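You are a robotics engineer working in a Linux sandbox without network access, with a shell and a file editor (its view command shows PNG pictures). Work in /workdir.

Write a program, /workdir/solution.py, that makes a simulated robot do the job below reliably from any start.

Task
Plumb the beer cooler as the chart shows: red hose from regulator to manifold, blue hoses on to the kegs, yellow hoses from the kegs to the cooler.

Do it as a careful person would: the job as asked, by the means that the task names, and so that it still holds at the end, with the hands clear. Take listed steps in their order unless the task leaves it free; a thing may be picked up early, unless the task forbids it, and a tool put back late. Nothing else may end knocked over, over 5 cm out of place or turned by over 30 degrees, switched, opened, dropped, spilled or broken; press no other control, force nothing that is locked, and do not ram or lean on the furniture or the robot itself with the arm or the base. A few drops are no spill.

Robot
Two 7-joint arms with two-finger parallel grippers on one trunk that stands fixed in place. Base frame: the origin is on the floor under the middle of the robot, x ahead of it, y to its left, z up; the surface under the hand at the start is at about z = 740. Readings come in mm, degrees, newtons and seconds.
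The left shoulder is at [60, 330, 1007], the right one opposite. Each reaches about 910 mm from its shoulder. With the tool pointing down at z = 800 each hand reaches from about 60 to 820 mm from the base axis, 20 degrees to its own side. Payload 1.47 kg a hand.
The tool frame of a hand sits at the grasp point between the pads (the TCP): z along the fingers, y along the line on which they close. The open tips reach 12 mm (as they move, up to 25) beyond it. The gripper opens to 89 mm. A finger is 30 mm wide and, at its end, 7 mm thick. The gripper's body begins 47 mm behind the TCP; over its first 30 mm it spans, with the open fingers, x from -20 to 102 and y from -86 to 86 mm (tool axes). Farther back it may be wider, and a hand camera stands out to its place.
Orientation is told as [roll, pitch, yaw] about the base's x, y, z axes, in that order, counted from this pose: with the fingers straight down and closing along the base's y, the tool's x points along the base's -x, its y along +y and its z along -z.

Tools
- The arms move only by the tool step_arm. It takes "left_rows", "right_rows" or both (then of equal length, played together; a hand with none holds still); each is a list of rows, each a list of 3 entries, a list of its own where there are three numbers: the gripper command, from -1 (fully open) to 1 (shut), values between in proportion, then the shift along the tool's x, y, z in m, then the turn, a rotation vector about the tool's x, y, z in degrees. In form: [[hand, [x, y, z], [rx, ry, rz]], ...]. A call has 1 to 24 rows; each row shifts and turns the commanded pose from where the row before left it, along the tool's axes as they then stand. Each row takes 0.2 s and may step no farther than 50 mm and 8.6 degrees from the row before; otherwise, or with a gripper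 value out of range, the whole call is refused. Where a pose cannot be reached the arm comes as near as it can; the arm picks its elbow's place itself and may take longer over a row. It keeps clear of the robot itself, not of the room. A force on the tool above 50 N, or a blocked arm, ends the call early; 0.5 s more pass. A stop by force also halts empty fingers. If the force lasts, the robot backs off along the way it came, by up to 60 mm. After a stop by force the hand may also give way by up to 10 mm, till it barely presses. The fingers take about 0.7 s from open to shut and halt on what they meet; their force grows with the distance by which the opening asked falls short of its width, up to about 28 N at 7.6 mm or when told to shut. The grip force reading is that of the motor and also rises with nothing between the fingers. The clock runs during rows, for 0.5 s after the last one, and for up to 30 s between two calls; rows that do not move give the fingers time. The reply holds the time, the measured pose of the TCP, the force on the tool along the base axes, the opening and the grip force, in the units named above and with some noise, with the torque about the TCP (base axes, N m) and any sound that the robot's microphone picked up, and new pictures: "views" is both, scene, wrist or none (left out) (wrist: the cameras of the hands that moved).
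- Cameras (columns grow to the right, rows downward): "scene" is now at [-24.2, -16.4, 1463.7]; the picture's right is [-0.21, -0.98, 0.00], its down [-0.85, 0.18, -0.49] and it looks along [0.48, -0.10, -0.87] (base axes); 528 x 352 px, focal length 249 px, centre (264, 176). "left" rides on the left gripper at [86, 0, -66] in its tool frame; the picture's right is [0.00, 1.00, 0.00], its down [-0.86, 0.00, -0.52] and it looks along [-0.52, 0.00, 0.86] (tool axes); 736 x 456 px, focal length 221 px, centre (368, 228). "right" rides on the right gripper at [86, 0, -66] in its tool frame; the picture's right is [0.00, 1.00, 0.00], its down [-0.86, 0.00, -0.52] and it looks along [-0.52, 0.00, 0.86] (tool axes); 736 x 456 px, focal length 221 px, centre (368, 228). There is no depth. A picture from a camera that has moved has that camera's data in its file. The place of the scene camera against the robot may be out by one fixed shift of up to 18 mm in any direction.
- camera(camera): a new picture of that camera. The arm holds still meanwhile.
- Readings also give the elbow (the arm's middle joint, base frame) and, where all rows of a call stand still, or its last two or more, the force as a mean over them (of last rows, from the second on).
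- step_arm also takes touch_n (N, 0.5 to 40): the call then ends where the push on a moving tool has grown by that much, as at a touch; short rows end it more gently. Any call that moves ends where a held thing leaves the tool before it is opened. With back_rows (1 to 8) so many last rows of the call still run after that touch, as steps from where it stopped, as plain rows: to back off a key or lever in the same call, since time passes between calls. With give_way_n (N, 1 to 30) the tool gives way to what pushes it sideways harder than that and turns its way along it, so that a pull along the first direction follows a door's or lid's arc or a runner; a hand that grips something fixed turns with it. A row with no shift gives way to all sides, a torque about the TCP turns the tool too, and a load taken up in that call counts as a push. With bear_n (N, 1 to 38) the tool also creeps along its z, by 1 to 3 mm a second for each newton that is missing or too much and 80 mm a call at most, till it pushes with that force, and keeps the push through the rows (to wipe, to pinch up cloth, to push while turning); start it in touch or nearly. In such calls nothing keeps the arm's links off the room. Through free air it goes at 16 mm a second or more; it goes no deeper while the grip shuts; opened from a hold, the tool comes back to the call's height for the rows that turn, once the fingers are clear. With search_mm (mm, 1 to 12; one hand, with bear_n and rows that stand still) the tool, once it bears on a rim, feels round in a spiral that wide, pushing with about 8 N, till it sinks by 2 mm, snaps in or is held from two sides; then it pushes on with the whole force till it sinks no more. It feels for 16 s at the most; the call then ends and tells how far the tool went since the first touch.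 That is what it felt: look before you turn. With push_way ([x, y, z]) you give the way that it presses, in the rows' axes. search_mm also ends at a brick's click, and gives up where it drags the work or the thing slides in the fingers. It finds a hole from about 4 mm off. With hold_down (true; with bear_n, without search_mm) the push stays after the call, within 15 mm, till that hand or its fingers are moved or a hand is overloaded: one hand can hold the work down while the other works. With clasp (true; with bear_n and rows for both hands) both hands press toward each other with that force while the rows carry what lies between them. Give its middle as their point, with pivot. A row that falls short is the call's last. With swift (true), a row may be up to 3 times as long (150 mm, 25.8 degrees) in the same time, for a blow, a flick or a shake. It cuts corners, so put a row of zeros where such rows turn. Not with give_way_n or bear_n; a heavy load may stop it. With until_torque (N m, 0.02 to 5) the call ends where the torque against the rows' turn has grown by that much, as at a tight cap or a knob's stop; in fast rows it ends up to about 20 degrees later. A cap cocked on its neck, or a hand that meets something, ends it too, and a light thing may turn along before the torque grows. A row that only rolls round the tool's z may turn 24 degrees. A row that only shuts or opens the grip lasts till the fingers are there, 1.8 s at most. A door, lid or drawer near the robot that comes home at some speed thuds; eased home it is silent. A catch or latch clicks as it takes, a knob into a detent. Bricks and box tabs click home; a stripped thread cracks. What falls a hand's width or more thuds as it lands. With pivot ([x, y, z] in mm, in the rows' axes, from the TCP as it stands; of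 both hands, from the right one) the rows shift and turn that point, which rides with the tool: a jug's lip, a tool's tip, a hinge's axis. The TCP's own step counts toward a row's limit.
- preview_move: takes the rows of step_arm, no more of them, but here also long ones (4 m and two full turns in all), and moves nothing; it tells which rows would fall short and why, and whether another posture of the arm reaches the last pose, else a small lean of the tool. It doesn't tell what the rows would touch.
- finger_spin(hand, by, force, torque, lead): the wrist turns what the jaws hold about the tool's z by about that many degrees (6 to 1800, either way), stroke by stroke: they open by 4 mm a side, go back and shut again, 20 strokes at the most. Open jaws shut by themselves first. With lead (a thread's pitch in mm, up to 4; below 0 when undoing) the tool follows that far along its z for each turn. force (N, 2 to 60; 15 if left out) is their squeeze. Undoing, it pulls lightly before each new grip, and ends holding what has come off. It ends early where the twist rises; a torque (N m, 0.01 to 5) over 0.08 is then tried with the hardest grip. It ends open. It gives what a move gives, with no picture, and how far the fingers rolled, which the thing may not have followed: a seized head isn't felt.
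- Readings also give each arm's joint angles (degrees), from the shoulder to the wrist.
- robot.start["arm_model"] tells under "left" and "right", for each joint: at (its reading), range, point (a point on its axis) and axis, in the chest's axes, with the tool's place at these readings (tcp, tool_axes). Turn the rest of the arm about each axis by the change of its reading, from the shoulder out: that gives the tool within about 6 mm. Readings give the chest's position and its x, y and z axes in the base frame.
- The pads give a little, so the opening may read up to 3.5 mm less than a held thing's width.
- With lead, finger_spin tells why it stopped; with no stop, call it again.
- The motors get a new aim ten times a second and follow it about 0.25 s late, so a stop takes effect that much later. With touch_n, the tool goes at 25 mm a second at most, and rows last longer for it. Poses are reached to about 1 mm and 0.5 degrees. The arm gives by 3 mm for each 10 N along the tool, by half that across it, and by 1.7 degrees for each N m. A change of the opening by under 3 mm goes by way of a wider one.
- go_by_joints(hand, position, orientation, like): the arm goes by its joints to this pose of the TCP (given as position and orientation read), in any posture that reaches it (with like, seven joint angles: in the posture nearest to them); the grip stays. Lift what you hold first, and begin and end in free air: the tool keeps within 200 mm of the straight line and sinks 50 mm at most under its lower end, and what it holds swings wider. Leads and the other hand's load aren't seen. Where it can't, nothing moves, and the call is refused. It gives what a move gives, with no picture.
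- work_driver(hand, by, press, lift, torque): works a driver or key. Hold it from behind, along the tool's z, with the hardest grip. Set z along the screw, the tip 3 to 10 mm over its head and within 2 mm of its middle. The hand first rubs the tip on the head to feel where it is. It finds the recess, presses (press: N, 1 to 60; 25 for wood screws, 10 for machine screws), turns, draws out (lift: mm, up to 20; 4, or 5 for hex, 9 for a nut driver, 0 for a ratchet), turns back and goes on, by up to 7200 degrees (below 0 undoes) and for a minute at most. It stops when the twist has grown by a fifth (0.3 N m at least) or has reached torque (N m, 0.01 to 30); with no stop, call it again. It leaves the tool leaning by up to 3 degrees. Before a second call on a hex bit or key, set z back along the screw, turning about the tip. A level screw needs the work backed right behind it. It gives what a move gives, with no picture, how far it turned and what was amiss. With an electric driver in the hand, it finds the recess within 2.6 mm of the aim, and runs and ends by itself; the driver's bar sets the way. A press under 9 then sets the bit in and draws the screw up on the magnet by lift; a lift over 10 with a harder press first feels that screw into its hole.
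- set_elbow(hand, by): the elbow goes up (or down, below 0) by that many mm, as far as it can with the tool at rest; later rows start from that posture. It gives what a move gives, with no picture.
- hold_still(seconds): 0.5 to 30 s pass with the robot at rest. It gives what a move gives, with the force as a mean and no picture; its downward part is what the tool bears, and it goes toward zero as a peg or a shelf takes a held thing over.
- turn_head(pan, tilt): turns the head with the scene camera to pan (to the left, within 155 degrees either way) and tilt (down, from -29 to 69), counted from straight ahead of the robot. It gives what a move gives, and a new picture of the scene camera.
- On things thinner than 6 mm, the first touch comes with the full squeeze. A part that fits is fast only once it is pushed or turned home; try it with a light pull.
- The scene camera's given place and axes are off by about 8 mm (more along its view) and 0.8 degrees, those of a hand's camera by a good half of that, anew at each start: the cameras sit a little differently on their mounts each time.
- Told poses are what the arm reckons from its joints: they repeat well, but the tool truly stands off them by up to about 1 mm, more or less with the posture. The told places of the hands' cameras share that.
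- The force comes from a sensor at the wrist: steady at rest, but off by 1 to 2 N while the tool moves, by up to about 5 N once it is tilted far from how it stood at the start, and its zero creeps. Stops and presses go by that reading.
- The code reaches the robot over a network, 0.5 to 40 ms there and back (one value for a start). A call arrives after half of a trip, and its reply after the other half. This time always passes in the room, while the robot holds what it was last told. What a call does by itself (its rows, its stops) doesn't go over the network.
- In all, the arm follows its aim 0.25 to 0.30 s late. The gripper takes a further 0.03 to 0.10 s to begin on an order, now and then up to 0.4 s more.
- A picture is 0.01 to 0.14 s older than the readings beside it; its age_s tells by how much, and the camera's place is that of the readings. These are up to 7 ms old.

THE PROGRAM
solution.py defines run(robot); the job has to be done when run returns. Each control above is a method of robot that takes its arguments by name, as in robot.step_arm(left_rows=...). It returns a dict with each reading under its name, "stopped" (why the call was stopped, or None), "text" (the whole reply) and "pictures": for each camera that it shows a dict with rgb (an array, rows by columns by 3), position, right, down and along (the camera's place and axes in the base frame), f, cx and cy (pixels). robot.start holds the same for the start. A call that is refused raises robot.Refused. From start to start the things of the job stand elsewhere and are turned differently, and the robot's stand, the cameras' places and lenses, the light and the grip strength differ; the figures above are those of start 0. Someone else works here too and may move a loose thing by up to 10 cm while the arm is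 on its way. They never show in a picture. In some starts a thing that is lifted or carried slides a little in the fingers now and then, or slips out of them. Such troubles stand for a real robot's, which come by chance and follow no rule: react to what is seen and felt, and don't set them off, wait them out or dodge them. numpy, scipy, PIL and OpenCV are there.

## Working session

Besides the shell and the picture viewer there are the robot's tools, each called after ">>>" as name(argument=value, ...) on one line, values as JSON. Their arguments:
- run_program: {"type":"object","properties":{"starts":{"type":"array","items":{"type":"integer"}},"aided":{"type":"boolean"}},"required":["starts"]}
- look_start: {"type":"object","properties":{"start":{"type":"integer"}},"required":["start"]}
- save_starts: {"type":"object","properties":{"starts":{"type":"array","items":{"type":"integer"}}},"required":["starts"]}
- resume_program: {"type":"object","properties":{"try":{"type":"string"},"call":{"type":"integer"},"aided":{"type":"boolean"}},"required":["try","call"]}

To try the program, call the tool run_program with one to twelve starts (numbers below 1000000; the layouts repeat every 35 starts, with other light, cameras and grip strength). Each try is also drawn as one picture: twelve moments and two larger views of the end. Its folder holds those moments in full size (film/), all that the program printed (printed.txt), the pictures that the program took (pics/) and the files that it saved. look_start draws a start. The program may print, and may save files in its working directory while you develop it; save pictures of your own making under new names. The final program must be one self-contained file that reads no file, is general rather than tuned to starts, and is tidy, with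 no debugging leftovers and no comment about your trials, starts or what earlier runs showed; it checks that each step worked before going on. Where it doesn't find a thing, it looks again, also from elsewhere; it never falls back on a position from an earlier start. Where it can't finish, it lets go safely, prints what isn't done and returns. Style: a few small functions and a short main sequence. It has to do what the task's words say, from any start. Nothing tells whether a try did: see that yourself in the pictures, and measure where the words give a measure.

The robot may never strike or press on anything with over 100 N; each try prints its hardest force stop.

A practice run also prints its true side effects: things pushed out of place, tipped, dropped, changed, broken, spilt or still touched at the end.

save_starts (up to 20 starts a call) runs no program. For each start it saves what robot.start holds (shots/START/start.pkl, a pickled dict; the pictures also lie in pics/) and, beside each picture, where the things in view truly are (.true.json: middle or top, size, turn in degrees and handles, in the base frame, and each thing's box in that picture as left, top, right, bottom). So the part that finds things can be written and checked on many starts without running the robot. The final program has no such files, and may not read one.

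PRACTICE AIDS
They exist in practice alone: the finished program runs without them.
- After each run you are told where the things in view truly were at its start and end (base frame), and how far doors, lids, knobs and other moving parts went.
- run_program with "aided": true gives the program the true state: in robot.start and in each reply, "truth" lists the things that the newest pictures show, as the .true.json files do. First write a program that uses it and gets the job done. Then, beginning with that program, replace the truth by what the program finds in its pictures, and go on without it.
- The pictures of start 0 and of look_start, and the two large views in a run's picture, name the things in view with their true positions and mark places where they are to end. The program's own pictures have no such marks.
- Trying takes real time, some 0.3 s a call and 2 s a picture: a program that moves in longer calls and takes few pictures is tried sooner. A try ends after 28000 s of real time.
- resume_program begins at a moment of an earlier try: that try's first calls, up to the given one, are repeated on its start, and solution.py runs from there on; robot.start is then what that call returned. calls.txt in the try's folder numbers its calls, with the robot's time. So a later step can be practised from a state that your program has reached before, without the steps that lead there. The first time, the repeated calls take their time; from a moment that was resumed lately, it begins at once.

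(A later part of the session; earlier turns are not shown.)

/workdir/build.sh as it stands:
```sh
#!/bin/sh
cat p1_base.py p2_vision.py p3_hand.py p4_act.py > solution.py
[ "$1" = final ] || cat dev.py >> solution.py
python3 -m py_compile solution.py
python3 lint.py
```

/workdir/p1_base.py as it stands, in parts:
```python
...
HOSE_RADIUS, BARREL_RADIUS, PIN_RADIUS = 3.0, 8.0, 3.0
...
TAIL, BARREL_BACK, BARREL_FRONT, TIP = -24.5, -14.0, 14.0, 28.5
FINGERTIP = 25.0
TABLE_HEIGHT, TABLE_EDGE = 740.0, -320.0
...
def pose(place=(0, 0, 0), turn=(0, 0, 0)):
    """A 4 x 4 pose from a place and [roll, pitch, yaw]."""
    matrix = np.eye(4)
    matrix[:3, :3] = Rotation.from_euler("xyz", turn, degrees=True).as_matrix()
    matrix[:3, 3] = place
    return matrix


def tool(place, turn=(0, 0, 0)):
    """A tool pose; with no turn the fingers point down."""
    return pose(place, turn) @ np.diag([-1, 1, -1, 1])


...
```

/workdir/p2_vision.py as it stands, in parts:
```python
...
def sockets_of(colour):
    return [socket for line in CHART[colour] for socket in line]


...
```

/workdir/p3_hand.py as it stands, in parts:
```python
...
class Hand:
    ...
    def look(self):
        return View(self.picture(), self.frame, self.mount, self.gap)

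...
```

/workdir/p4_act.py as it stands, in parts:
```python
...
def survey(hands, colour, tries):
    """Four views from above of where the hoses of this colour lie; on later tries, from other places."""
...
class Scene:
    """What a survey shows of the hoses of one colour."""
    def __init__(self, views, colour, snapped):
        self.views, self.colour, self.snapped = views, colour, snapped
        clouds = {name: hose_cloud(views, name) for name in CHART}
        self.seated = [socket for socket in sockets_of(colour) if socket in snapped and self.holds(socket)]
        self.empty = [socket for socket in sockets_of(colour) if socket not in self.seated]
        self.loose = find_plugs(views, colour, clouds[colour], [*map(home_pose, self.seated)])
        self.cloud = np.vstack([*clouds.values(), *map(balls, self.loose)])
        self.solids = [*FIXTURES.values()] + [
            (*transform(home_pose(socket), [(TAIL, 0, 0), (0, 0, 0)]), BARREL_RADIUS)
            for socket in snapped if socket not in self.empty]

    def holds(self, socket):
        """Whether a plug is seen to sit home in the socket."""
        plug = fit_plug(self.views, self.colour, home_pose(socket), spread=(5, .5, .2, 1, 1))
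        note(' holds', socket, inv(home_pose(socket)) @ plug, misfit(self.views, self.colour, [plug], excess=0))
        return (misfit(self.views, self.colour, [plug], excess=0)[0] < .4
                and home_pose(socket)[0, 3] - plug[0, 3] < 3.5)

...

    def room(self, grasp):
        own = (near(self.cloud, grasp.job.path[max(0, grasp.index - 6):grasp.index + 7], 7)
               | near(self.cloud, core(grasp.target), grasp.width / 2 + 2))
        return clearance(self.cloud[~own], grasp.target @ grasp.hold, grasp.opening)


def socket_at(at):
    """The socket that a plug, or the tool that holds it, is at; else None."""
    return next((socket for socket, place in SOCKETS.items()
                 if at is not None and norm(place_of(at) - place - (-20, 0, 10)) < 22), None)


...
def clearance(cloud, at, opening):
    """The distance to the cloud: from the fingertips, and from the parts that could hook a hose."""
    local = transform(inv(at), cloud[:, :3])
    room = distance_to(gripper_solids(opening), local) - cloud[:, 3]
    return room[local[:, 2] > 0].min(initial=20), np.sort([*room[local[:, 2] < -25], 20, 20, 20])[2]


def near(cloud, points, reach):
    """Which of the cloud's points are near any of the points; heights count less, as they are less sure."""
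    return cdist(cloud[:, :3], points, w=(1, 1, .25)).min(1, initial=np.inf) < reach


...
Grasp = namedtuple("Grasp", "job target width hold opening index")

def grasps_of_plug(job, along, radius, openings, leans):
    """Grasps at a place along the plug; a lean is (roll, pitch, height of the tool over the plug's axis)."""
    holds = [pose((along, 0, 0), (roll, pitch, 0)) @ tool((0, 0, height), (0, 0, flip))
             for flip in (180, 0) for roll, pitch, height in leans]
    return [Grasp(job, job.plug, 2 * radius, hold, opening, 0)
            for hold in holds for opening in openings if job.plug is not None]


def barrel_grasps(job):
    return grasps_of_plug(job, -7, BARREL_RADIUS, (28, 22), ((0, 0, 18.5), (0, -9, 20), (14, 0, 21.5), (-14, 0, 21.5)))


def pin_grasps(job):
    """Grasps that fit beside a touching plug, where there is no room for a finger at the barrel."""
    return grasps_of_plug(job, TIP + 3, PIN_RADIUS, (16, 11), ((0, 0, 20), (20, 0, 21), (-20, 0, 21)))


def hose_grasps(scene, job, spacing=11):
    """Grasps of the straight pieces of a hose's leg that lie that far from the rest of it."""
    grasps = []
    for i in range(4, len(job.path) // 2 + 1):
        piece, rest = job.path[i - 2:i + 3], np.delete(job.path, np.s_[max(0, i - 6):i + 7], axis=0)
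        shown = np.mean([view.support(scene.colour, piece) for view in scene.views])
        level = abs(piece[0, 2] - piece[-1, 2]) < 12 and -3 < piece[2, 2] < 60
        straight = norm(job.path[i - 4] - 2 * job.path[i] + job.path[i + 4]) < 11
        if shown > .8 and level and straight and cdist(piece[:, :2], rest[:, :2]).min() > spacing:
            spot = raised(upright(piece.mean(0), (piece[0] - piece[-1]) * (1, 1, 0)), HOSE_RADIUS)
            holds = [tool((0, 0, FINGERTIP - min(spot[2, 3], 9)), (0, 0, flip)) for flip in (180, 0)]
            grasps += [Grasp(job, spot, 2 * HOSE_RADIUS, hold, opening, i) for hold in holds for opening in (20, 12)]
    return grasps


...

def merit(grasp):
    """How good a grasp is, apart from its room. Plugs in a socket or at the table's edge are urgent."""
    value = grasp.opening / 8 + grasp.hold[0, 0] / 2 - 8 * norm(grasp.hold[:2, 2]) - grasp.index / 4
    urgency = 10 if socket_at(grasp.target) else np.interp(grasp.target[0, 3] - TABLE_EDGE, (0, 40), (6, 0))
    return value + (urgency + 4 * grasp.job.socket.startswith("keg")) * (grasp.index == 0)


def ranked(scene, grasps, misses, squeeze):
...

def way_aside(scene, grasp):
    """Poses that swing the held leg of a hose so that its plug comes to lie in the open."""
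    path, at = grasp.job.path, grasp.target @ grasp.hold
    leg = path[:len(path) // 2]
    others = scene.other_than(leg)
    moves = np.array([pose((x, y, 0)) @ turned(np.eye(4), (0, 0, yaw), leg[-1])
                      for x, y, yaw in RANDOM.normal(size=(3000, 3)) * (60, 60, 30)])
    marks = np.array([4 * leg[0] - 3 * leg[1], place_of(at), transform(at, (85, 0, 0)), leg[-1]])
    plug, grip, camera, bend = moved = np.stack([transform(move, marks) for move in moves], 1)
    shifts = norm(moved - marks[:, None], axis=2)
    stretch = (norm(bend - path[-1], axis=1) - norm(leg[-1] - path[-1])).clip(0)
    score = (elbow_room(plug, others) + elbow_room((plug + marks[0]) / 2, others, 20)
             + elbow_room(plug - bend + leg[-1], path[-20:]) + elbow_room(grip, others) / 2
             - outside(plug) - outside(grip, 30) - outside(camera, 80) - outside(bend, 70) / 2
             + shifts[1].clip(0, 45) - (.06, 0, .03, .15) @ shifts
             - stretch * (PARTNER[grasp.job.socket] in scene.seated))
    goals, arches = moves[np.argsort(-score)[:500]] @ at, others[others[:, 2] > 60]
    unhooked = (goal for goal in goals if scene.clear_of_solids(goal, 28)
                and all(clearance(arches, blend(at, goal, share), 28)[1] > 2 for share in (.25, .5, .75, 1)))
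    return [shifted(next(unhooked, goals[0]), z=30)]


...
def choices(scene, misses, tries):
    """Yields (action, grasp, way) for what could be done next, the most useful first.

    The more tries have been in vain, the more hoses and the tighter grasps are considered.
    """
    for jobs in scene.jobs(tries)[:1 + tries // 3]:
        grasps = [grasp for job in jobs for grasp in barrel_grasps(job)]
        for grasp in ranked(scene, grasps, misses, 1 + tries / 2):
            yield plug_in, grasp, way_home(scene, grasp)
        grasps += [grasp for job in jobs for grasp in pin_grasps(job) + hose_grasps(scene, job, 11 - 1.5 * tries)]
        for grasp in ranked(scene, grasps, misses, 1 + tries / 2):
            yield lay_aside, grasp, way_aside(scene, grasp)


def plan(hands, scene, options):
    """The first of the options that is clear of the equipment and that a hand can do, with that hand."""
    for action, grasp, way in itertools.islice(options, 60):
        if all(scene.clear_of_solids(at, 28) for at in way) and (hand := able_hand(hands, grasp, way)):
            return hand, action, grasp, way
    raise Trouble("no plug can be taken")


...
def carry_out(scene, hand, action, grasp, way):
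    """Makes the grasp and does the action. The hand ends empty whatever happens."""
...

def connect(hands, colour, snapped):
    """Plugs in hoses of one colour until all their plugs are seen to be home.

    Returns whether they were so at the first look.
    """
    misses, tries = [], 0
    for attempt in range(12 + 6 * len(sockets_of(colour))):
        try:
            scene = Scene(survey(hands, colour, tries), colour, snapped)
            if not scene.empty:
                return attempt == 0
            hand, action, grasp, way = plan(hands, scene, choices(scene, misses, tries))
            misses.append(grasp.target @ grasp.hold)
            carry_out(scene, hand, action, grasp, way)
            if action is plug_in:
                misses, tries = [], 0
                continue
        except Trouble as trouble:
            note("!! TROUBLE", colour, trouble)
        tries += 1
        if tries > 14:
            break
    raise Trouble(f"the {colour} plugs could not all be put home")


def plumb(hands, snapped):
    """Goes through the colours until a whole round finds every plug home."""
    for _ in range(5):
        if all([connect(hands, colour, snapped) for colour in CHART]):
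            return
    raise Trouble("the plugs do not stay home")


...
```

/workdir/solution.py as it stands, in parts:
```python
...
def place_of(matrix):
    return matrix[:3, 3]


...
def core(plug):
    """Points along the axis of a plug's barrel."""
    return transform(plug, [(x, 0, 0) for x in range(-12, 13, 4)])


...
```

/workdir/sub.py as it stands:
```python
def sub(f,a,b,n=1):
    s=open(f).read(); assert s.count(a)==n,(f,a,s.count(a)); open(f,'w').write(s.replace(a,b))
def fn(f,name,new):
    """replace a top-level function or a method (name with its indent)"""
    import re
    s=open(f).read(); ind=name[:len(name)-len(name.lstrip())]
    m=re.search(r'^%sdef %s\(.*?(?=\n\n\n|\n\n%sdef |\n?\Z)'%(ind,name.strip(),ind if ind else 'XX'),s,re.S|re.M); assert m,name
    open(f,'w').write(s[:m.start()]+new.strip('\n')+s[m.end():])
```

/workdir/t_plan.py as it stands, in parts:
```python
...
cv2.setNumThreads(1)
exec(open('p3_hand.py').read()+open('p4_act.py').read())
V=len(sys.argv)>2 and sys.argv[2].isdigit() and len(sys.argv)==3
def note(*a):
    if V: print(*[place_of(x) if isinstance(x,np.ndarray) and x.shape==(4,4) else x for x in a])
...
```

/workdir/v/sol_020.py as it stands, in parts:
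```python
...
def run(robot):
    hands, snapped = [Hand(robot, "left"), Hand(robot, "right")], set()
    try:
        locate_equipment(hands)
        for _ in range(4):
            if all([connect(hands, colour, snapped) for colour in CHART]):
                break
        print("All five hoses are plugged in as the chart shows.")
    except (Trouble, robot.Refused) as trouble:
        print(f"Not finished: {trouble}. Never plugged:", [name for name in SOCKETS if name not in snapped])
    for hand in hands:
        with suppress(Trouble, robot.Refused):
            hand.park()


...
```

View /workdir/v/m.png

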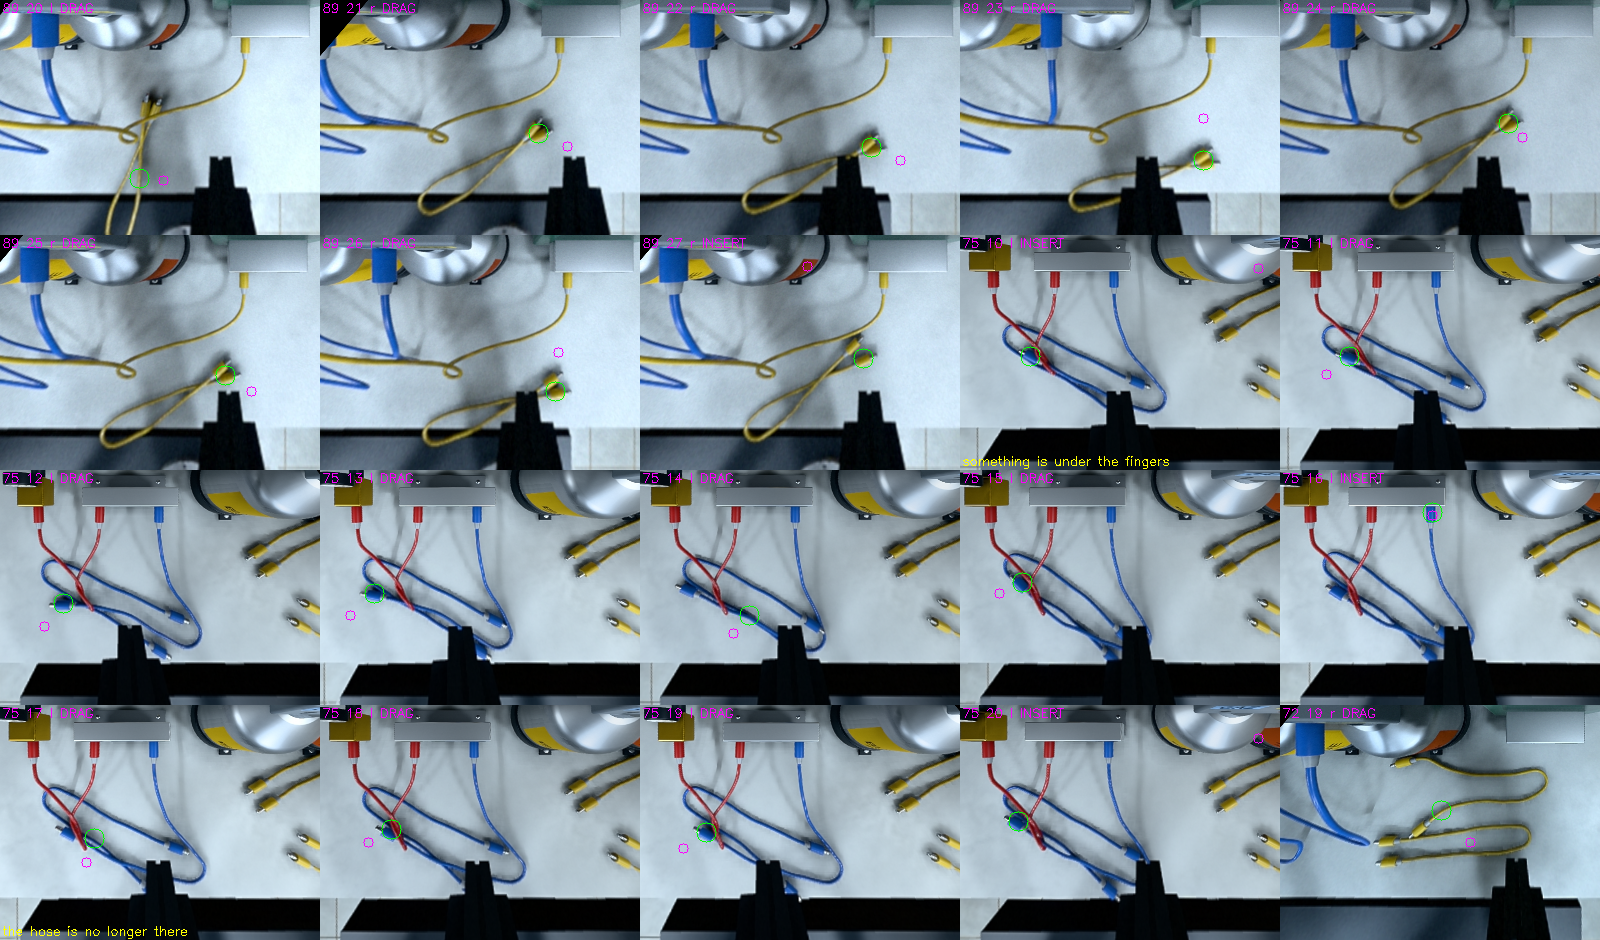

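```bash
cd /workdir && python3 - <<'E'
from sub import *
f='p4_act.py'
fn(f,'grasps_of_plug','''
def holds(along, leans):
    """Tool poses at a place along a target's axis; a lean is (roll, pitch, height over the axis)."""
    return [pose((along, 0, 0), (roll, pitch, 0)) @ tool((0, 0, height), (0, 0, flip))
            for flip in (180, 0) for roll, pitch, height in leans]
''')
fn(f,'barrel_grasps','''
def barrel_grasps(job):
    leans = (0, 0, 18.5), (0, -9, 20), (14, 0, 21.5), (-14, 0, 21.5)
    return [Grasp(job, job.plug, 2 * BARREL_RADIUS, hold, opening, 0)
            for hold in holds(-7, leans) for opening in (28, 22) if job.plug is not None]
''')
fn(f,'pin_grasps','''
def pin_grasps(job):
    """Grasps that fit beside a touching plug, where there is no room for a finger at the barrel."""
    leans = (0, 0, 20), (20, 0, 21), (-20, 0, 21)
    return [Grasp(job, job.plug, 2 * PIN_RADIUS, hold, opening, 0)
            for hold in holds(TIP + 5, leans) for opening in (16, 11) if job.plug is not None]
''')
sub(f,'''            holds = [tool((0, 0, FINGERTIP - min(spot[2, 3], 9)), (0, 0, flip)) for flip in (180, 0)]
            grasps += [Grasp(job, spot, 2 * HOSE_RADIUS, hold, opening, i) for hold in holds for opening in (20, 12)]
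''','''            leans = [(roll, 0, FINGERTIP - min(spot[2, 3] - abs(roll) / 7, 9)) for roll in (0, 14, -14)]
            grasps += [Grasp(job, spot, 2 * HOSE_RADIUS, hold, opening, i)
                       for hold in holds(0, leans) for opening in (20, 12)]
''')
sub(f,"def holds(self, socket)","def is_home(self, socket)"); sub(f,"self.holds(socket)","self.is_home(socket)")
sub(f,"def hose_grasps(scene, job, spacing=11)","def hose_grasps(scene, job, spacing)")
fn(f,'merit','''
def merit(grasp):
    """How good a grasp is, apart from its room. A plug at the table's edge is urgent, a seated one can wait."""
    value = grasp.opening / 8 + grasp.hold[0, 0] / 2 - 8 * norm(grasp.hold[:2, 2]) - grasp.index / 4
    urgency = -10 if socket_at(grasp.target) else np.interp(grasp.target[0, 3] - TABLE_EDGE, (0, 40), (6, 0))
    return value + (urgency + 4 * grasp.job.socket.startswith("keg")) * (grasp.index == 0)
''')
sub(f,"def way_aside(scene, grasp):","def way_aside(scene, grasp, distance=45):")
sub(f,'"""Poses that swing the held leg of a hose so that its plug comes to lie in the open."""','"""Poses that swing the held leg of a hose about that far, so that its plug comes to lie in the open."""')
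sub(f,"shifts[1].clip(0, 45)","np.interp(shifts[1], (0, 44, distance), (0, 44, 22 + distance / 2))")
sub(f,"yield lay_aside, grasp, way_aside(scene, grasp)","yield lay_aside, grasp, way_aside(scene, grasp, min(45 + 20 * tries, 110))")
fn(f,'connect','''
def connect(hands, colour, snapped):
    """Plugs in hoses of one colour until all their plugs are seen to be home, or too many tries are in vain.

    Returns whether they were home at the first look.
    """
    tries = 0
    for attempt in range(15 * len(sockets_of(colour))):
        if tries % PATIENCE == 0:
            misses = []
        try:
            scene = Scene(survey(hands, colour, tries), colour, snapped)
            if not scene.empty or tries == 2 * PATIENCE:
                return attempt == 0
            hand, action, grasp, way = plan(hands, scene, choices(scene, misses, tries % PATIENCE))
            misses.append(grasp.target @ grasp.hold)
            carry_out(scene, hand, action, grasp, way)
            tries = 0 if action is plug_in else tries + 1
        except Trouble as trouble:
            note("!! TROUBLE", colour, trouble)
            tries += 1
    return False
''')
sub(f,"def connect(","PATIENCE = 12\n\n\ndef connect(")
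sub(f,"range(5):\n        if all","range(4):\n        if all")
sub(f,'"the plugs do not stay home"','"not every plug is seen to be home"')
E
./build.sh; export OMP_NUM_THREADS=1; python3 t_plan.py 021_start82 0 | tail -4;  python3 t_plan.py 021_start82 1 2 3 4; F=2 python3 t_plan.py 021_start89 20 21 22 23 24 25 1 2 4 5
```

```text
 costs {(0, 1): 5} [(0, 1)]
  option [-49.24 190.71  26.44] 12 (np.float64(4.472405414214298), np.float64(20.0))
82 0 l lay_aside 12 manifold CO2 | 1
82 1 l lay_aside 12 manifold CO2 | 1
89 1 l plug_in 28 regulator | 89 2 l plug_in 28 regulator | 89 4 l plug_in 28 regulator | 89 5 l plug_in 28 regulator | 89 20 l lay_aside 20 cooler 2 | 89 21 r lay_aside 16 keg 2 BIERE | 89 23 r lay_aside 16 keg 2 BIERE | 89 22 r lay_aside 16 keg 2 BIERE | 89 24 r lay_aside 16 keg 2 BIERE | 89 25 r lay_aside 16 keg 2 BIERE | 10
```

View /workdir/v/m.png

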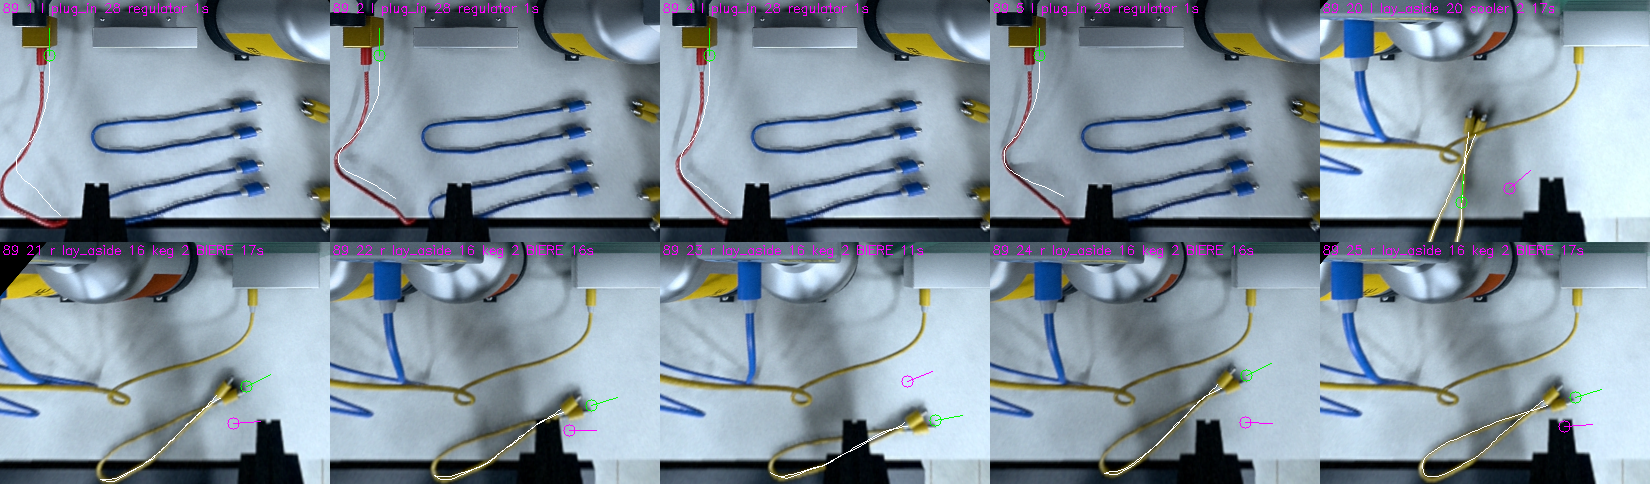

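```bash
cd /workdir && python3 - <<'E'
from sub import *
f='p4_act.py'
sub(f,"tries == 2 * PATIENCE","tries >= 2 * PATIENCE")
fn(f,'    room','''
    def room(self, grasp):
        cloud = self.cloud[near(self.cloud, [place_of(grasp.target)], 180)]
        own = (near(cloud, grasp.job.path[max(0, grasp.index - 6):grasp.index + 7], 7)
               | near(cloud, core(grasp.target), grasp.width / 2 + 2))
        return clearance(cloud[~own], grasp.target @ grasp.hold, grasp.opening)
''')
E
./build.sh; cp solution.py v/sol_022.py
```

```text
(no output)
```

>>> run_program(starts=[70,74,117,87,95,102,103,77,78,79,85,88])

```text
start 70: the program ran to its end; ended at 1543 s after 635 calls; force stops 0; side effects: none; picture: runs/022_start70/film.png
truly, at the start (base frame, mm): red hose middle [382.0, 126.0, 748.0]; red hose plug middle [454.0, 31.0, 749.0], turned -87.0 degrees; red hose plug middle [431.0, 16.0, 748.0], turned -159.0 degrees; blue hose middle [401.0, 181.0, 744.0]; blue hose plug middle [356.0, 31.0, 748.0], turned 90.0 degrees; blue hose plug middle [380.0, 24.0, 748.0], turned 147.0 degrees; blue hose middle [285.0, 147.0, 744.0]; blue hose plug middle [289.0, -11.0, 748.0], turned 162.0 degrees; blue hose plug middle [331.0, -5.0, 748.0], turned 46.0 degrees; yellow hose middle [477.0, -326.0, 744.0]; yellow hose plug middle [412.0, -181.0, 748.0], turned 41.0 degrees; yellow hose plug middle [453.0, -170.0, 748.0], turned 141.0 degrees; yellow hose middle [347.0, -265.0, 744.0]; yellow hose plug middle [268.0, -127.0, 748.0], turned 47.0 degrees; yellow hose plug middle [307.0, -111.0, 748.0], turned 146.0 degrees
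truly, at the end (base frame, mm): red hose middle [370.0, 296.0, 768.0]; red hose plug middle [488.0, 245.0, 790.0], turned 88.0 degrees; red hose plug middle [488.0, 350.0, 790.0], turned -92.0 degrees; blue hose middle [382.0, -21.0, 818.0]; blue hose plug middle [516.0, -146.0, 928.0], turned -94.0 degrees; blue hose plug middle [488.0, 145.0, 790.0], turned -97.0 degrees; blue hose middle [369.0, 75.0, 819.0]; blue hose plug middle [516.0, 24.0, 928.0], turned 100.0 degrees; blue hose plug middle [488.0, 195.0, 790.0], turned 90.0 degrees; yellow hose middle [385.0, -162.0, 821.0]; yellow hose plug middle [516.0, -24.0, 928.0], turned 88.0 degrees; yellow hose plug middle [488.0, -341.0, 790.0], turned 90.0 degrees; yellow hose middle [374.0, -270.0, 816.0]; yellow hose plug middle [516.0, -194.0, 928.0], turned 89.0 degrees; yellow hose plug middle [488.0, -409.0, 790.0], turned 90.0 degrees
All five hoses are plugged in as the chart shows.

start 74: the program ran to its end; ended at 1588 s after 593 calls; force stops 0; side effects: none; picture: runs/022_start74/film.png
truly, at the start (base frame, mm): red hose middle [554.0, 257.0, 744.0]; red hose plug middle [497.0, 146.0, 749.0], turned 67.0 degrees; red hose plug middle [538.0, 134.0, 748.0], turned 128.0 degrees; blue hose middle [490.0, 122.0, 745.0]; blue hose plug middle [535.0, 19.0, 748.0], turned 82.0 degrees; blue hose plug middle [572.0, 1.0, 748.0], turned 141.0 degrees; blue hose middle [357.0, 121.0, 744.0]; blue hose plug middle [311.0, -31.0, 748.0], turned 145.0 degrees; blue hose plug middle [353.0, -38.0, 748.0], turned 27.0 degrees; yellow hose middle [559.0, -287.0, 745.0]; yellow hose plug middle [543.0, -148.0, 748.0], turned 75.0 degrees; yellow hose plug middle [580.0, -129.0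, 748.0], turned -166.0 degrees; yellow hose middle [486.0, -210.0, 744.0]; yellow hose plug middle [456.0, -54.0, 748.0], turned 29.0 degrees; yellow hose plug middle [498.0, -52.0, 748.0], turned 123.0 degrees
truly, at the end (base frame, mm): red hose middle [470.0, 248.0, 770.0]; red hose plug middle [588.0, 195.0, 790.0], turned -93.0 degrees; red hose plug middle [588.0, 300.0, 790.0], turned 91.0 degrees; blue hose middle [535.0, -90.0, 810.0]; blue hose plug middle [588.0, 95.0, 790.0], turned 91.0 degrees; blue hose plug middle [616.0, -196.0, 928.0], turned 91.0 degrees; blue hose middle [469.0, 25.0, 819.0]; blue hose plug middle [616.0, -26.0, 928.0], turned 100.0 degrees; blue hose plug middle [588.0, 145.0, 790.0], turned 90.0 degrees; yellow hose middle [497.0, -199.0, 819.0]; yellow hose plug middle [615.0, -75.0, 928.0], turned -30.0 degrees; yellow hose plug middle [588.0, -391.0, 790.0], turned 89.0 degrees; yellow hose middle [512.0, -330.0, 805.0]; yellow hose plug middle [616.0, -244.0, 927.0], turned 59.0 degrees; yellow hose plug middle [588.0, -459.0, 790.0], turned -90.0 degrees
All five hoses are plugged in as the chart shows.

start 117: the program ran to its end; ended at 1826 s after 736 calls; force stops 0; side effects: none; picture: runs/022_start117/film.png
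truly, at the start (base frame, mm): red hose middle [466.0, 367.0, 748.0]; red hose plug middle [458.0, 247.0, 749.0], turned -99.0 degrees; red hose plug middle [476.0, 244.0, 748.0], turned -144.0 degrees; blue hose middle [416.0, 342.0, 746.0]; blue hose plug middle [313.0, 220.0, 748.0], turned -33.0 degrees; blue hose plug middle [338.0, 208.0, 748.0], turned -38.0 degrees; blue hose middle [227.0, 331.0, 744.0]; blue hose plug middle [205.0, 174.0, 748.0], turned 153.0 degrees; blue hose plug middle [247.0, 174.0, 748.0], turned 36.0 degrees; yellow hose middle [393.0, -107.0, 744.0]; yellow hose plug middle [421.0, 49.0, 748.0], turned 6.0 degrees; yellow hose plug middle [461.0, 36.0, 748.0], turned 106.0 degrees; yellow hose middle [231.0, -67.0, 744.0]; yellow hose plug middle [256.0, 90.0, 748.0], turned 8.0 degrees; yellow hose plug middle [296.0, 78.0, 748.0], turned 108.0 degrees
truly, at the end (base frame, mm): red hose middle [370.0, 396.0, 769.0]; red hose plug middle [488.0, 345.0, 790.0], turned 90.0 degrees; red hose plug middle [488.0, 450.0, 790.0], turned 92.0 degrees; blue hose middle [383.0, 71.0, 812.0]; blue hose plug middle [516.0, -46.0, 927.0], turned -123.0 degrees; blue hose plug middle [488.0, 244.0, 790.0], turned 92.0 degrees; blue hose middle [369.0, 175.0, 819.0]; blue hose plug middle [516.0, 124.0, 928.0], turned 98.0 degrees; blue hose plug middle [488.0, 295.0, 790.0], turned 91.0 degrees; yellow hose middle [380.0, -73.0, 824.0]; yellow hose plug middle [516.0, 76.0, 928.0], turned 88.0 degrees; yellow hose plug middle [488.0, -241.0, 790.0], turned 90.0 degrees; yellow hose middle [378.0, -168.0, 811.0]; yellow hose plug middle [516.0, -94.0, 928.0], turned 85.0 degrees; yellow hose plug middle [488.0, -309.0, 790.0], turned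 90.0 degrees
All five hoses are plugged in as the chart shows.

start 87: the program ran to its end; ended at 1100 s after 429 calls; force stops 0; side effects: none; picture: runs/022_start87/film.png
truly, at the start (base frame, mm): red hose middle [517.0, 220.0, 744.0]; red hose plug middle [445.0, 120.0, 748.0], turned 15.0 degrees; red hose plug middle [483.0, 101.0, 748.0], turned 121.0 degrees; blue hose middle [352.0, 159.0, 744.0]; blue hose plug middle [378.0, 4.0, 748.0], turned 95.0 degrees; blue hose plug middle [415.0, 14.0, 748.0], turned 49.0 degrees; blue hose middle [251.0, 227.0, 745.0]; blue hose plug middle [244.0, 72.0, 750.0], turned -114.0 degrees; blue hose plug middle [269.0, 73.0, 748.0], turned 6.0 degrees; yellow hose middle [499.0, -231.0, 744.0]; yellow hose plug middle [448.0, -86.0, 748.0], turned 57.0 degrees; yellow hose plug middle [487.0, -70.0, 748.0], turned 76.0 degrees; yellow hose middle [321.0, -319.0, 744.0]; yellow hose plug middle [268.0, -170.0, 748.0], turned 36.0 degrees; yellow hose plug middle [309.0, -161.0, 748.0], turned 136.0 degrees
truly, at the end (base frame, mm): red hose middle [420.0, 247.0, 769.0]; red hose plug middle [538.0, 195.0, 790.0], turned 71.0 degrees; red hose plug middle [538.0, 300.0, 790.0], turned 88.0 degrees; blue hose middle [435.0, -75.0, 814.0]; blue hose plug middle [566.0, -196.0, 928.0], turned 172.0 degrees; blue hose plug middle [538.0, 95.0, 790.0], turned 90.0 degrees; blue hose middle [415.0, 31.0, 830.0]; blue hose plug middle [538.0, 145.0, 790.0], turned 88.0 degrees; blue hose plug middle [566.0, -26.0, 928.0], turned -87.0 degrees; yellow hose middle [437.0, -209.0, 823.0]; yellow hose plug middle [566.0, -74.0, 928.0], turned -88.0 degrees; yellow hose plug middle [538.0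, -391.0, 790.0], turned 89.0 degrees; yellow hose middle [423.0, -321.0, 817.0]; yellow hose plug middle [566.0, -244.0, 928.0], turned 88.0 degrees; yellow hose plug middle [538.0, -459.0, 790.0], turned 90.0 degrees
All five hoses are plugged in as the chart shows.

start 95: the program ran to its end; ended at 1466 s after 551 calls; force stops 0; side effects: none; picture: runs/022_start95/film.png
truly, at the start (base frame, mm): red hose middle [458.0, 187.0, 744.0]; red hose plug middle [498.0, 70.0, 748.0], turned -169.0 degrees; red hose plug middle [534.0, 90.0, 748.0], turned -165.0 degrees; blue hose middle [553.0, 117.0, 746.0]; blue hose plug middle [491.0, -23.0, 748.0], turned 139.0 degrees; blue hose plug middle [529.0, -40.0, 748.0], turned 26.0 degrees; blue hose middle [400.0, 101.0, 745.0]; blue hose plug middle [370.0, -54.0, 748.0], turned 174.0 degrees; blue hose plug middle [395.0, -56.0, 748.0], turned 172.0 degrees; yellow hose middle [513.0, -290.0, 744.0]; yellow hose plug middle [550.0, -143.0, 748.0], turned 26.0 degrees; yellow hose plug middle [592.0, -150.0, 748.0], turned 46.0 degrees; yellow hose middle [346.0, -351.0, 744.0]; yellow hose plug middle [350.0, -192.0, 748.0], turned 15.0 degrees; yellow hose plug middle [391.0, -199.0, 748.0], turned 115.0 degrees
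truly, at the end (base frame, mm): red hose middle [471.0, 248.0, 767.0]; red hose plug middle [588.0, 195.0, 790.0], turned -57.0 degrees; red hose plug middle [588.0, 300.0, 790.0], turned 78.0 degrees; blue hose middle [486.0, -80.0, 814.0]; blue hose plug middle [616.0, -196.0, 928.0], turned -96.0 degrees; blue hose plug middle [588.0, 95.0, 790.0], turned 91.0 degrees; blue hose middle [469.0, 25.0, 820.0]; blue hose plug middle [616.0, -26.0, 928.0], turned 101.0 degrees; blue hose plug middle [588.0, 145.0, 790.0], turned 90.0 degrees; yellow hose middle [489.0, -205.0, 823.0]; yellow hose plug middle [616.0, -74.0, 928.0], turned -85.0 degrees; yellow hose plug middle [588.0, -391.0, 790.0], turned 90.0 degrees; yellow hose middle [474.0, -321.0, 816.0]; yellow hose plug middle [616.0, -244.0, 928.0], turned 67.0 degrees; yellow hose plug middle [588.0, -459.0, 790.0], turned 90.0 degrees
All five hoses are plugged in as the chart shows.

start 102: the program ran to its end; ended at 1451 s after 574 calls; force stops 0; side effects: none; picture: runs/022_start102/film.png
truly, at the start (base frame, mm): red hose middle [400.0, 351.0, 747.0]; red hose plug middle [428.0, 231.0, 748.0], turned -171.0 degrees; red hose plug middle [450.0, 244.0, 750.0], turned -107.0 degrees; blue hose middle [433.0, 227.0, 748.0]; blue hose plug middle [356.0, 90.0, 748.0], turned -22.0 degrees; blue hose plug middle [396.0, 74.0, 748.0], turned -19.0 degrees; blue hose middle [323.0, 287.0, 744.0]; blue hose plug middle [248.0, 147.0, 748.0], turned 138.0 degrees; blue hose plug middle [286.0, 132.0, 748.0], turned 40.0 degrees; yellow hose middle [466.0, -175.0, 744.0]; yellow hose plug middle [406.0, -37.0, 748.0], turned 78.0 degrees; yellow hose plug middle [442.0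, -15.0, 748.0], turned 49.0 degrees; yellow hose middle [288.0, -179.0, 744.0]; yellow hose plug middle [244.0, -27.0, 748.0], turned 33.0 degrees; yellow hose plug middle [286.0, -21.0, 748.0], turned 133.0 degrees
truly, at the end (base frame, mm): red hose middle [370.0, 348.0, 774.0]; red hose plug middle [488.0, 400.0, 790.0], turned 88.0 degrees; red hose plug middle [488.0, 295.0, 790.0], turned 90.0 degrees; blue hose middle [387.0, 25.0, 808.0]; blue hose plug middle [516.0, -96.0, 928.0], turned -96.0 degrees; blue hose plug middle [488.0, 195.0, 790.0], turned 91.0 degrees; blue hose middle [370.0, 125.0, 818.0]; blue hose plug middle [516.0, 74.0, 928.0], turned -113.0 degrees; blue hose plug middle [488.0, 245.0, 790.0], turned 90.0 degrees; yellow hose middle [401.0, -115.0, 834.0]; yellow hose plug middle [488.0, -291.0, 790.0], turned 89.0 degrees; yellow hose plug middle [516.0, 26.0, 928.0], turned 89.0 degrees; yellow hose middle [374.0, -221.0, 816.0]; yellow hose plug middle [516.0, -144.0, 928.0], turned 66.0 degrees; yellow hose plug middle [488.0, -359.0, 790.0], turned 90.0 degrees
All five hoses are plugged in as the chart shows.

start 103: the program ran to its end; ended at 1260 s after 487 calls; force stops 0; side effects: none; picture: runs/022_start103/film.png
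truly, at the start (base frame, mm): red hose middle [474.0, 187.0, 749.0]; red hose plug middle [510.0, 75.0, 750.0], turned -139.0 degrees; red hose plug middle [531.0, 80.0, 748.0], turned -155.0 degrees; blue hose middle [459.0, 212.0, 745.0]; blue hose plug middle [431.0, 56.0, 748.0], turned 175.0 degrees; blue hose plug middle [457.0, 55.0, 748.0], turned 174.0 degrees; blue hose middle [398.0, 72.0, 744.0]; blue hose plug middle [412.0, -76.0, 748.0], turned 91.0 degrees; blue hose plug middle [454.0, -79.0, 748.0], turned 142.0 degrees; yellow hose middle [425.0, -313.0, 744.0]; yellow hose plug middle [485.0, -170.0, 748.0], turned 11.0 degrees; yellow hose plug middle [516.0, -182.0, 748.0], turned -11.0 degrees; yellow hose middle [338.0, -267.0, 744.0]; yellow hose plug middle [337.0, -108.0, 748.0], turned 41.0 degrees; yellow hose plug middle [371.0, -112.0, 748.0], turned 11.0 degrees
truly, at the end (base frame, mm): red hose middle [470.0, 248.0, 774.0]; red hose plug middle [588.0, 300.0, 790.0], turned -93.0 degrees; red hose plug middle [588.0, 195.0, 790.0], turned -87.0 degrees; blue hose middle [468.0, 30.0, 826.0]; blue hose plug middle [588.0, 145.0, 790.0], turned -90.0 degrees; blue hose plug middle [616.0, -26.0, 928.0], turned -34.0 degrees; blue hose middle [487.0, -83.0, 822.0]; blue hose plug middle [616.0, -196.0, 928.0], turned 92.0 degrees; blue hose plug middle [588.0, 95.0, 790.0], turned 90.0 degrees; yellow hose middle [484.0, -213.0, 823.0]; yellow hose plug middle [616.0, -74.0, 928.0], turned 25.0 degrees; yellow hose plug middle [588.0, -391.0, 790.0], turned 90.0 degrees; yellow hose middle [475.0, -321.0, 814.0]; yellow hose plug middle [616.0, -244.0, 928.0], turned -79.0 degrees; yellow hose plug middle [588.0, -459.0, 790.0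], turned 90.0 degrees
All five hoses are plugged in as the chart shows.

start 77: the program ran to its end; ended at 1509 s after 591 calls; force stops 0; side effects: none; picture: runs/022_start77/film.png
truly, at the start (base frame, mm): red hose middle [410.0, 335.0, 744.0]; red hose plug middle [393.0, 213.0, 748.0], turned 55.0 degrees; red hose plug middle [435.0, 214.0, 748.0], turned 143.0 degrees; blue hose middle [354.0, 244.0, 744.0]; blue hose plug middle [304.0, 108.0, 748.0], turned 8.0 degrees; blue hose plug middle [339.0, 85.0, 748.0], turned 99.0 degrees; blue hose middle [243.0, 189.0, 744.0]; blue hose plug middle [229.0, 31.0, 748.0], turned 158.0 degrees; blue hose plug middle [271.0, 33.0, 748.0], turned 36.0 degrees; yellow hose middle [366.0, -104.0, 744.0]; yellow hose plug middle [417.0, 46.0, 748.0], turned -2.0 degrees; yellow hose plug middle [455.0, 27.0, 748.0], turned 97.0 degrees; yellow hose middle [224.0, -251.0, 744.0]; yellow hose plug middle [258.0, -96.0, 748.0], turned -4.0 degrees; yellow hose plug middle [298.0, -110.0, 748.0], turned 40.0 degrees
truly, at the end (base frame, mm): red hose middle [370.0, 299.0, 768.0]; red hose plug middle [488.0, 245.0, 790.0], turned -90.0 degrees; red hose plug middle [488.0, 350.0, 790.0], turned 78.0 degrees; blue hose middle [385.0, -31.0, 813.0]; blue hose plug middle [516.0, -145.0, 928.0], turned -119.0 degrees; blue hose plug middle [488.0, 144.0, 790.0], turned 91.0 degrees; blue hose middle [368.0, 73.0, 821.0]; blue hose plug middle [516.0, 24.0, 928.0], turned 94.0 degrees; blue hose plug middle [488.0, 194.0, 790.0], turned 91.0 degrees; yellow hose middle [385.0, -166.0, 826.0]; yellow hose plug middle [516.0, -24.0, 928.0], turned -91.0 degrees; yellow hose middle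 [374.0, -271.0, 816.0]; yellow hose plug middle [516.0, -194.0, 928.0], turned 67.0 degrees; yellow hose plug middle [489.0, -409.0, 790.0], turned 90.0 degrees
All five hoses are plugged in as the chart shows.

start 78: the program ran to its end; ended at 1324 s after 493 calls; force stops 0; side effects: none; picture: runs/022_start78/film.png
truly, at the start (base frame, mm): red hose middle [543.0, 275.0, 744.0]; red hose plug middle [489.0, 164.0, 748.0], turned 29.0 degrees; red hose plug middle [529.0, 152.0, 748.0], turned 126.0 degrees; blue hose middle [461.0, 172.0, 744.0]; blue hose plug middle [538.0, 46.0, 748.0], turned 177.0 degrees; blue hose plug middle [576.0, 64.0, 748.0], turned 40.0 degrees; blue hose middle [386.0, 145.0, 744.0]; blue hose plug middle [376.0, 3.0, 748.0], turned 20.0 degrees; blue hose plug middle [416.0, -11.0, 748.0], turned 116.0 degrees; yellow hose middle [565.0, -275.0, 744.0]; yellow hose plug middle [519.0, -128.0, 748.0], turned 53.0 degrees; yellow hose plug middle [559.0, -115.0, 748.0], turned -158.0 degrees; yellow hose middle [340.0, -259.0, 744.0]; yellow hose plug middle [376.0, -105.0, 748.0], turned 4.0 degrees; yellow hose plug middle [416.0, -119.0, 748.0], turned 104.0 degrees
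truly, at the end (base frame, mm): red hose middle [470.0, 298.0, 769.0]; red hose plug middle [588.0, 245.0, 790.0], turned -91.0 degrees; red hose plug middle [588.0, 350.0, 790.0], turned -86.0 degrees; blue hose middle [491.0, -33.0, 822.0]; blue hose plug middle [616.0, -146.0, 928.0], turned -145.0 degrees; blue hose plug middle [588.0, 145.0, 790.0], turned 90.0 degrees; blue hose middle [480.0, 57.0, 820.0]; blue hose plug middle [616.0, 24.0, 928.0], turned -103.0 degrees; blue hose plug middle [588.0, 195.0, 790.0], turned 90.0 degrees; yellow hose middle [486.0, -160.0, 822.0]; yellow hose plug middle [616.0, -24.0, 928.0], turned 65.0 degrees; yellow hose plug middle [588.0, -341.0, 790.0], turned 90.0 degrees; yellow hose middle [474.0, -271.0, 816.0]; yellow hose plug middle [616.0, -194.0, 928.0], turned -74.0 degrees; yellow hose plug middle [588.0, -409.0, 790.0], turned 90.0 degrees
All five hoses are plugged in as the chart shows.

start 79: the program ran to its end; ended at 963 s after 378 calls; force stops 0; side effects: none; picture: runs/022_start79/film.png
truly, at the start (base frame, mm): red hose middle [461.0, 100.0, 744.0]; red hose plug middle [396.0, -1.0, 748.0], turned -10.0 degrees; red hose plug middle [432.0, -23.0, 748.0], turned 131.0 degrees; blue hose middle [322.0, 26.0, 744.0]; blue hose plug middle [332.0, -132.0, 748.0], turned 164.0 degrees; blue hose plug middle [373.0, -124.0, 748.0], turned 48.0 degrees; blue hose middle [238.0, 59.0, 744.0]; blue hose plug middle [206.0, -96.0, 748.0], turned 149.0 degrees; blue hose plug middle [248.0, -99.0, 748.0], turned 33.0 degrees; yellow hose middle [356.0, -410.0, 744.0]; yellow hose plug middle [342.0, -252.0, 748.0], turned 22.0 degrees; yellow hose plug middle [384.0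, -254.0, 748.0], turned 122.0 degrees; yellow hose middle [267.0, -405.0, 744.0]; yellow hose plug middle [238.0, -249.0, 748.0], turned 27.0 degrees; yellow hose plug middle [280.0, -247.0, 748.0], turned 127.0 degrees
truly, at the end (base frame, mm): red hose middle [371.0, 189.0, 768.0]; red hose plug middle [488.0, 145.0, 790.0], turned -93.0 degrees; red hose plug middle [488.0, 250.0, 790.0], turned -92.0 degrees; blue hose middle [384.0, -124.0, 816.0]; blue hose plug middle [516.0, -246.0, 928.0], turned -95.0 degrees; blue hose plug middle [488.0, 45.0, 790.0], turned 90.0 degrees; blue hose middle [369.0, -25.0, 819.0]; blue hose plug middle [516.0, -76.0, 928.0], turned 111.0 degrees; blue hose plug middle [488.0, 95.0, 790.0], turned 90.0 degrees; yellow hose middle [385.0, -262.0, 822.0]; yellow hose plug middle [516.0, -124.0, 928.0], turned 88.0 degrees; yellow hose plug middle [488.0, -441.0, 790.0], turned 89.0 degrees; yellow hose middle [374.0, -370.0, 816.0]; yellow hose plug middle [516.0, -294.0, 928.0], turned 86.0 degrees; yellow hose plug middle [488.0, -509.0, 790.0], turned 90.0 degrees
All five hoses are plugged in as the chart shows.

start 85: the program ran to its end; ended at 1374 s after 538 calls; force stops 0; side effects: none; picture: runs/022_start85/film.png
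truly, at the start (base frame, mm): red hose middle [467.0, 272.0, 744.0]; red hose plug middle [400.0, 168.0, 748.0], turned 10.0 degrees; red hose plug middle [435.0, 152.0, 748.0], turned 124.0 degrees; blue hose middle [364.0, 209.0, 744.0]; blue hose plug middle [365.0, 66.0, 748.0], turned 71.0 degrees; blue hose plug middle [405.0, 55.0, 748.0], turned -4.0 degrees; blue hose middle [260.0, 271.0, 744.0]; blue hose plug middle [247.0, 113.0, 748.0], turned 156.0 degrees; blue hose plug middle [289.0, 115.0, 748.0], turned 39.0 degrees; yellow hose middle [457.0, -336.0, 744.0]; yellow hose plug middle [418.0, -182.0, 748.0], turned 31.0 degrees; yellow hose plug middle [460.0, -177.0, 748.0], turned 131.0 degrees; yellow hose middle [320.0, -219.0, 744.0]; yellow hose plug middle [357.0, -65.0, 748.0], turned 3.0 degrees; yellow hose plug middle [396.0, -81.0, 748.0], turned 103.0 degrees
truly, at the end (base frame, mm): red hose middle [370.0, 297.0, 768.0]; red hose plug middle [488.0, 245.0, 790.0], turned 94.0 degrees; red hose plug middle [488.0, 350.0, 790.0], turned 90.0 degrees; blue hose middle [407.0, -27.0, 818.0]; blue hose plug middle [488.0, 145.0, 790.0], turned 91.0 degrees; blue hose plug middle [516.0, -146.0, 928.0], turned -108.0 degrees; blue hose middle [369.0, 75.0, 819.0]; blue hose plug middle [516.0, 24.0, 928.0], turned 104.0 degrees; blue hose plug middle [488.0, 195.0, 790.0], turned 90.0 degrees; yellow hose middle [381.0, -156.0, 822.0]; yellow hose plug middle [515.0, -24.0, 927.0], turned 86.0 degrees; yellow hose plug middle [487.0, -340.0, 790.0], turned 89.0 degrees; yellow hose middle [374.0, -270.0, 815.0]; yellow hose plug middle [516.0, -194.0, 928.0], turned 85.0 degrees; yellow hose plug middle [488.0, -409.0, 790.0],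 turned 90.0 degrees
All five hoses are plugged in as the chart shows.

start 88: the program ran to its end; ended at 1161 s after 451 calls; force stops 0; side effects: none; picture: runs/022_start88/film.png
truly, at the start (base frame, mm): red hose middle [469.0, 335.0, 744.0]; red hose plug middle [492.0, 213.0, 748.0], turned 69.0 degrees; red hose plug middle [532.0, 228.0, 748.0], turned 162.0 degrees; blue hose middle [432.0, 244.0, 744.0]; blue hose plug middle [485.0, 94.0, 748.0], turned -180.0 degrees; blue hose plug middle [522.0, 113.0, 748.0], turned 63.0 degrees; blue hose middle [325.0, 385.0, 744.0]; blue hose plug middle [333.0, 227.0, 748.0], turned 164.0 degrees; blue hose plug middle [374.0, 234.0, 748.0], turned 47.0 degrees; yellow hose middle [555.0, -164.0, 744.0]; yellow hose plug middle [516.0, -18.0, 748.0], turned 66.0 degrees; yellow hose plug middle [555.0, -3.0, 748.0], turned 31.0 degrees; yellow hose middle [383.0, -166.0, 744.0]; yellow hose plug middle [368.0, -8.0, 748.0], turned 22.0 degrees; yellow hose plug middle [410.0, -9.0, 748.0], turned 122.0 degrees
truly, at the end (base frame, mm): red hose middle [471.0, 397.0, 767.0]; red hose plug middle [588.0, 345.0, 790.0], turned -90.0 degrees; red hose plug middle [588.0, 450.0, 790.0], turned 96.0 degrees; blue hose middle [484.0, 76.0, 815.0]; blue hose plug middle [616.0, -46.0, 928.0], turned -124.0 degrees; blue hose plug middle [588.0, 245.0, 790.0], turned 90.0 degrees; blue hose middle [469.0, 175.0, 820.0]; blue hose plug middle [616.0, 124.0, 928.0], turned 109.0 degrees; blue hose plug middle [588.0, 295.0, 790.0], turned 90.0 degrees; yellow hose middle [486.0, -56.0, 825.0]; yellow hose plug middle [616.0, 76.0, 928.0], turned -79.0 degrees; yellow hose plug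 middle [588.0, -241.0, 790.0], turned 90.0 degrees; yellow hose middle [473.0, -170.0, 817.0]; yellow hose plug middle [616.0, -94.0, 928.0], turned 88.0 degrees; yellow hose plug middle [588.0, -309.0, 790.0], turned 91.0 degrees
All five hoses are plugged in as the chart shows.
```

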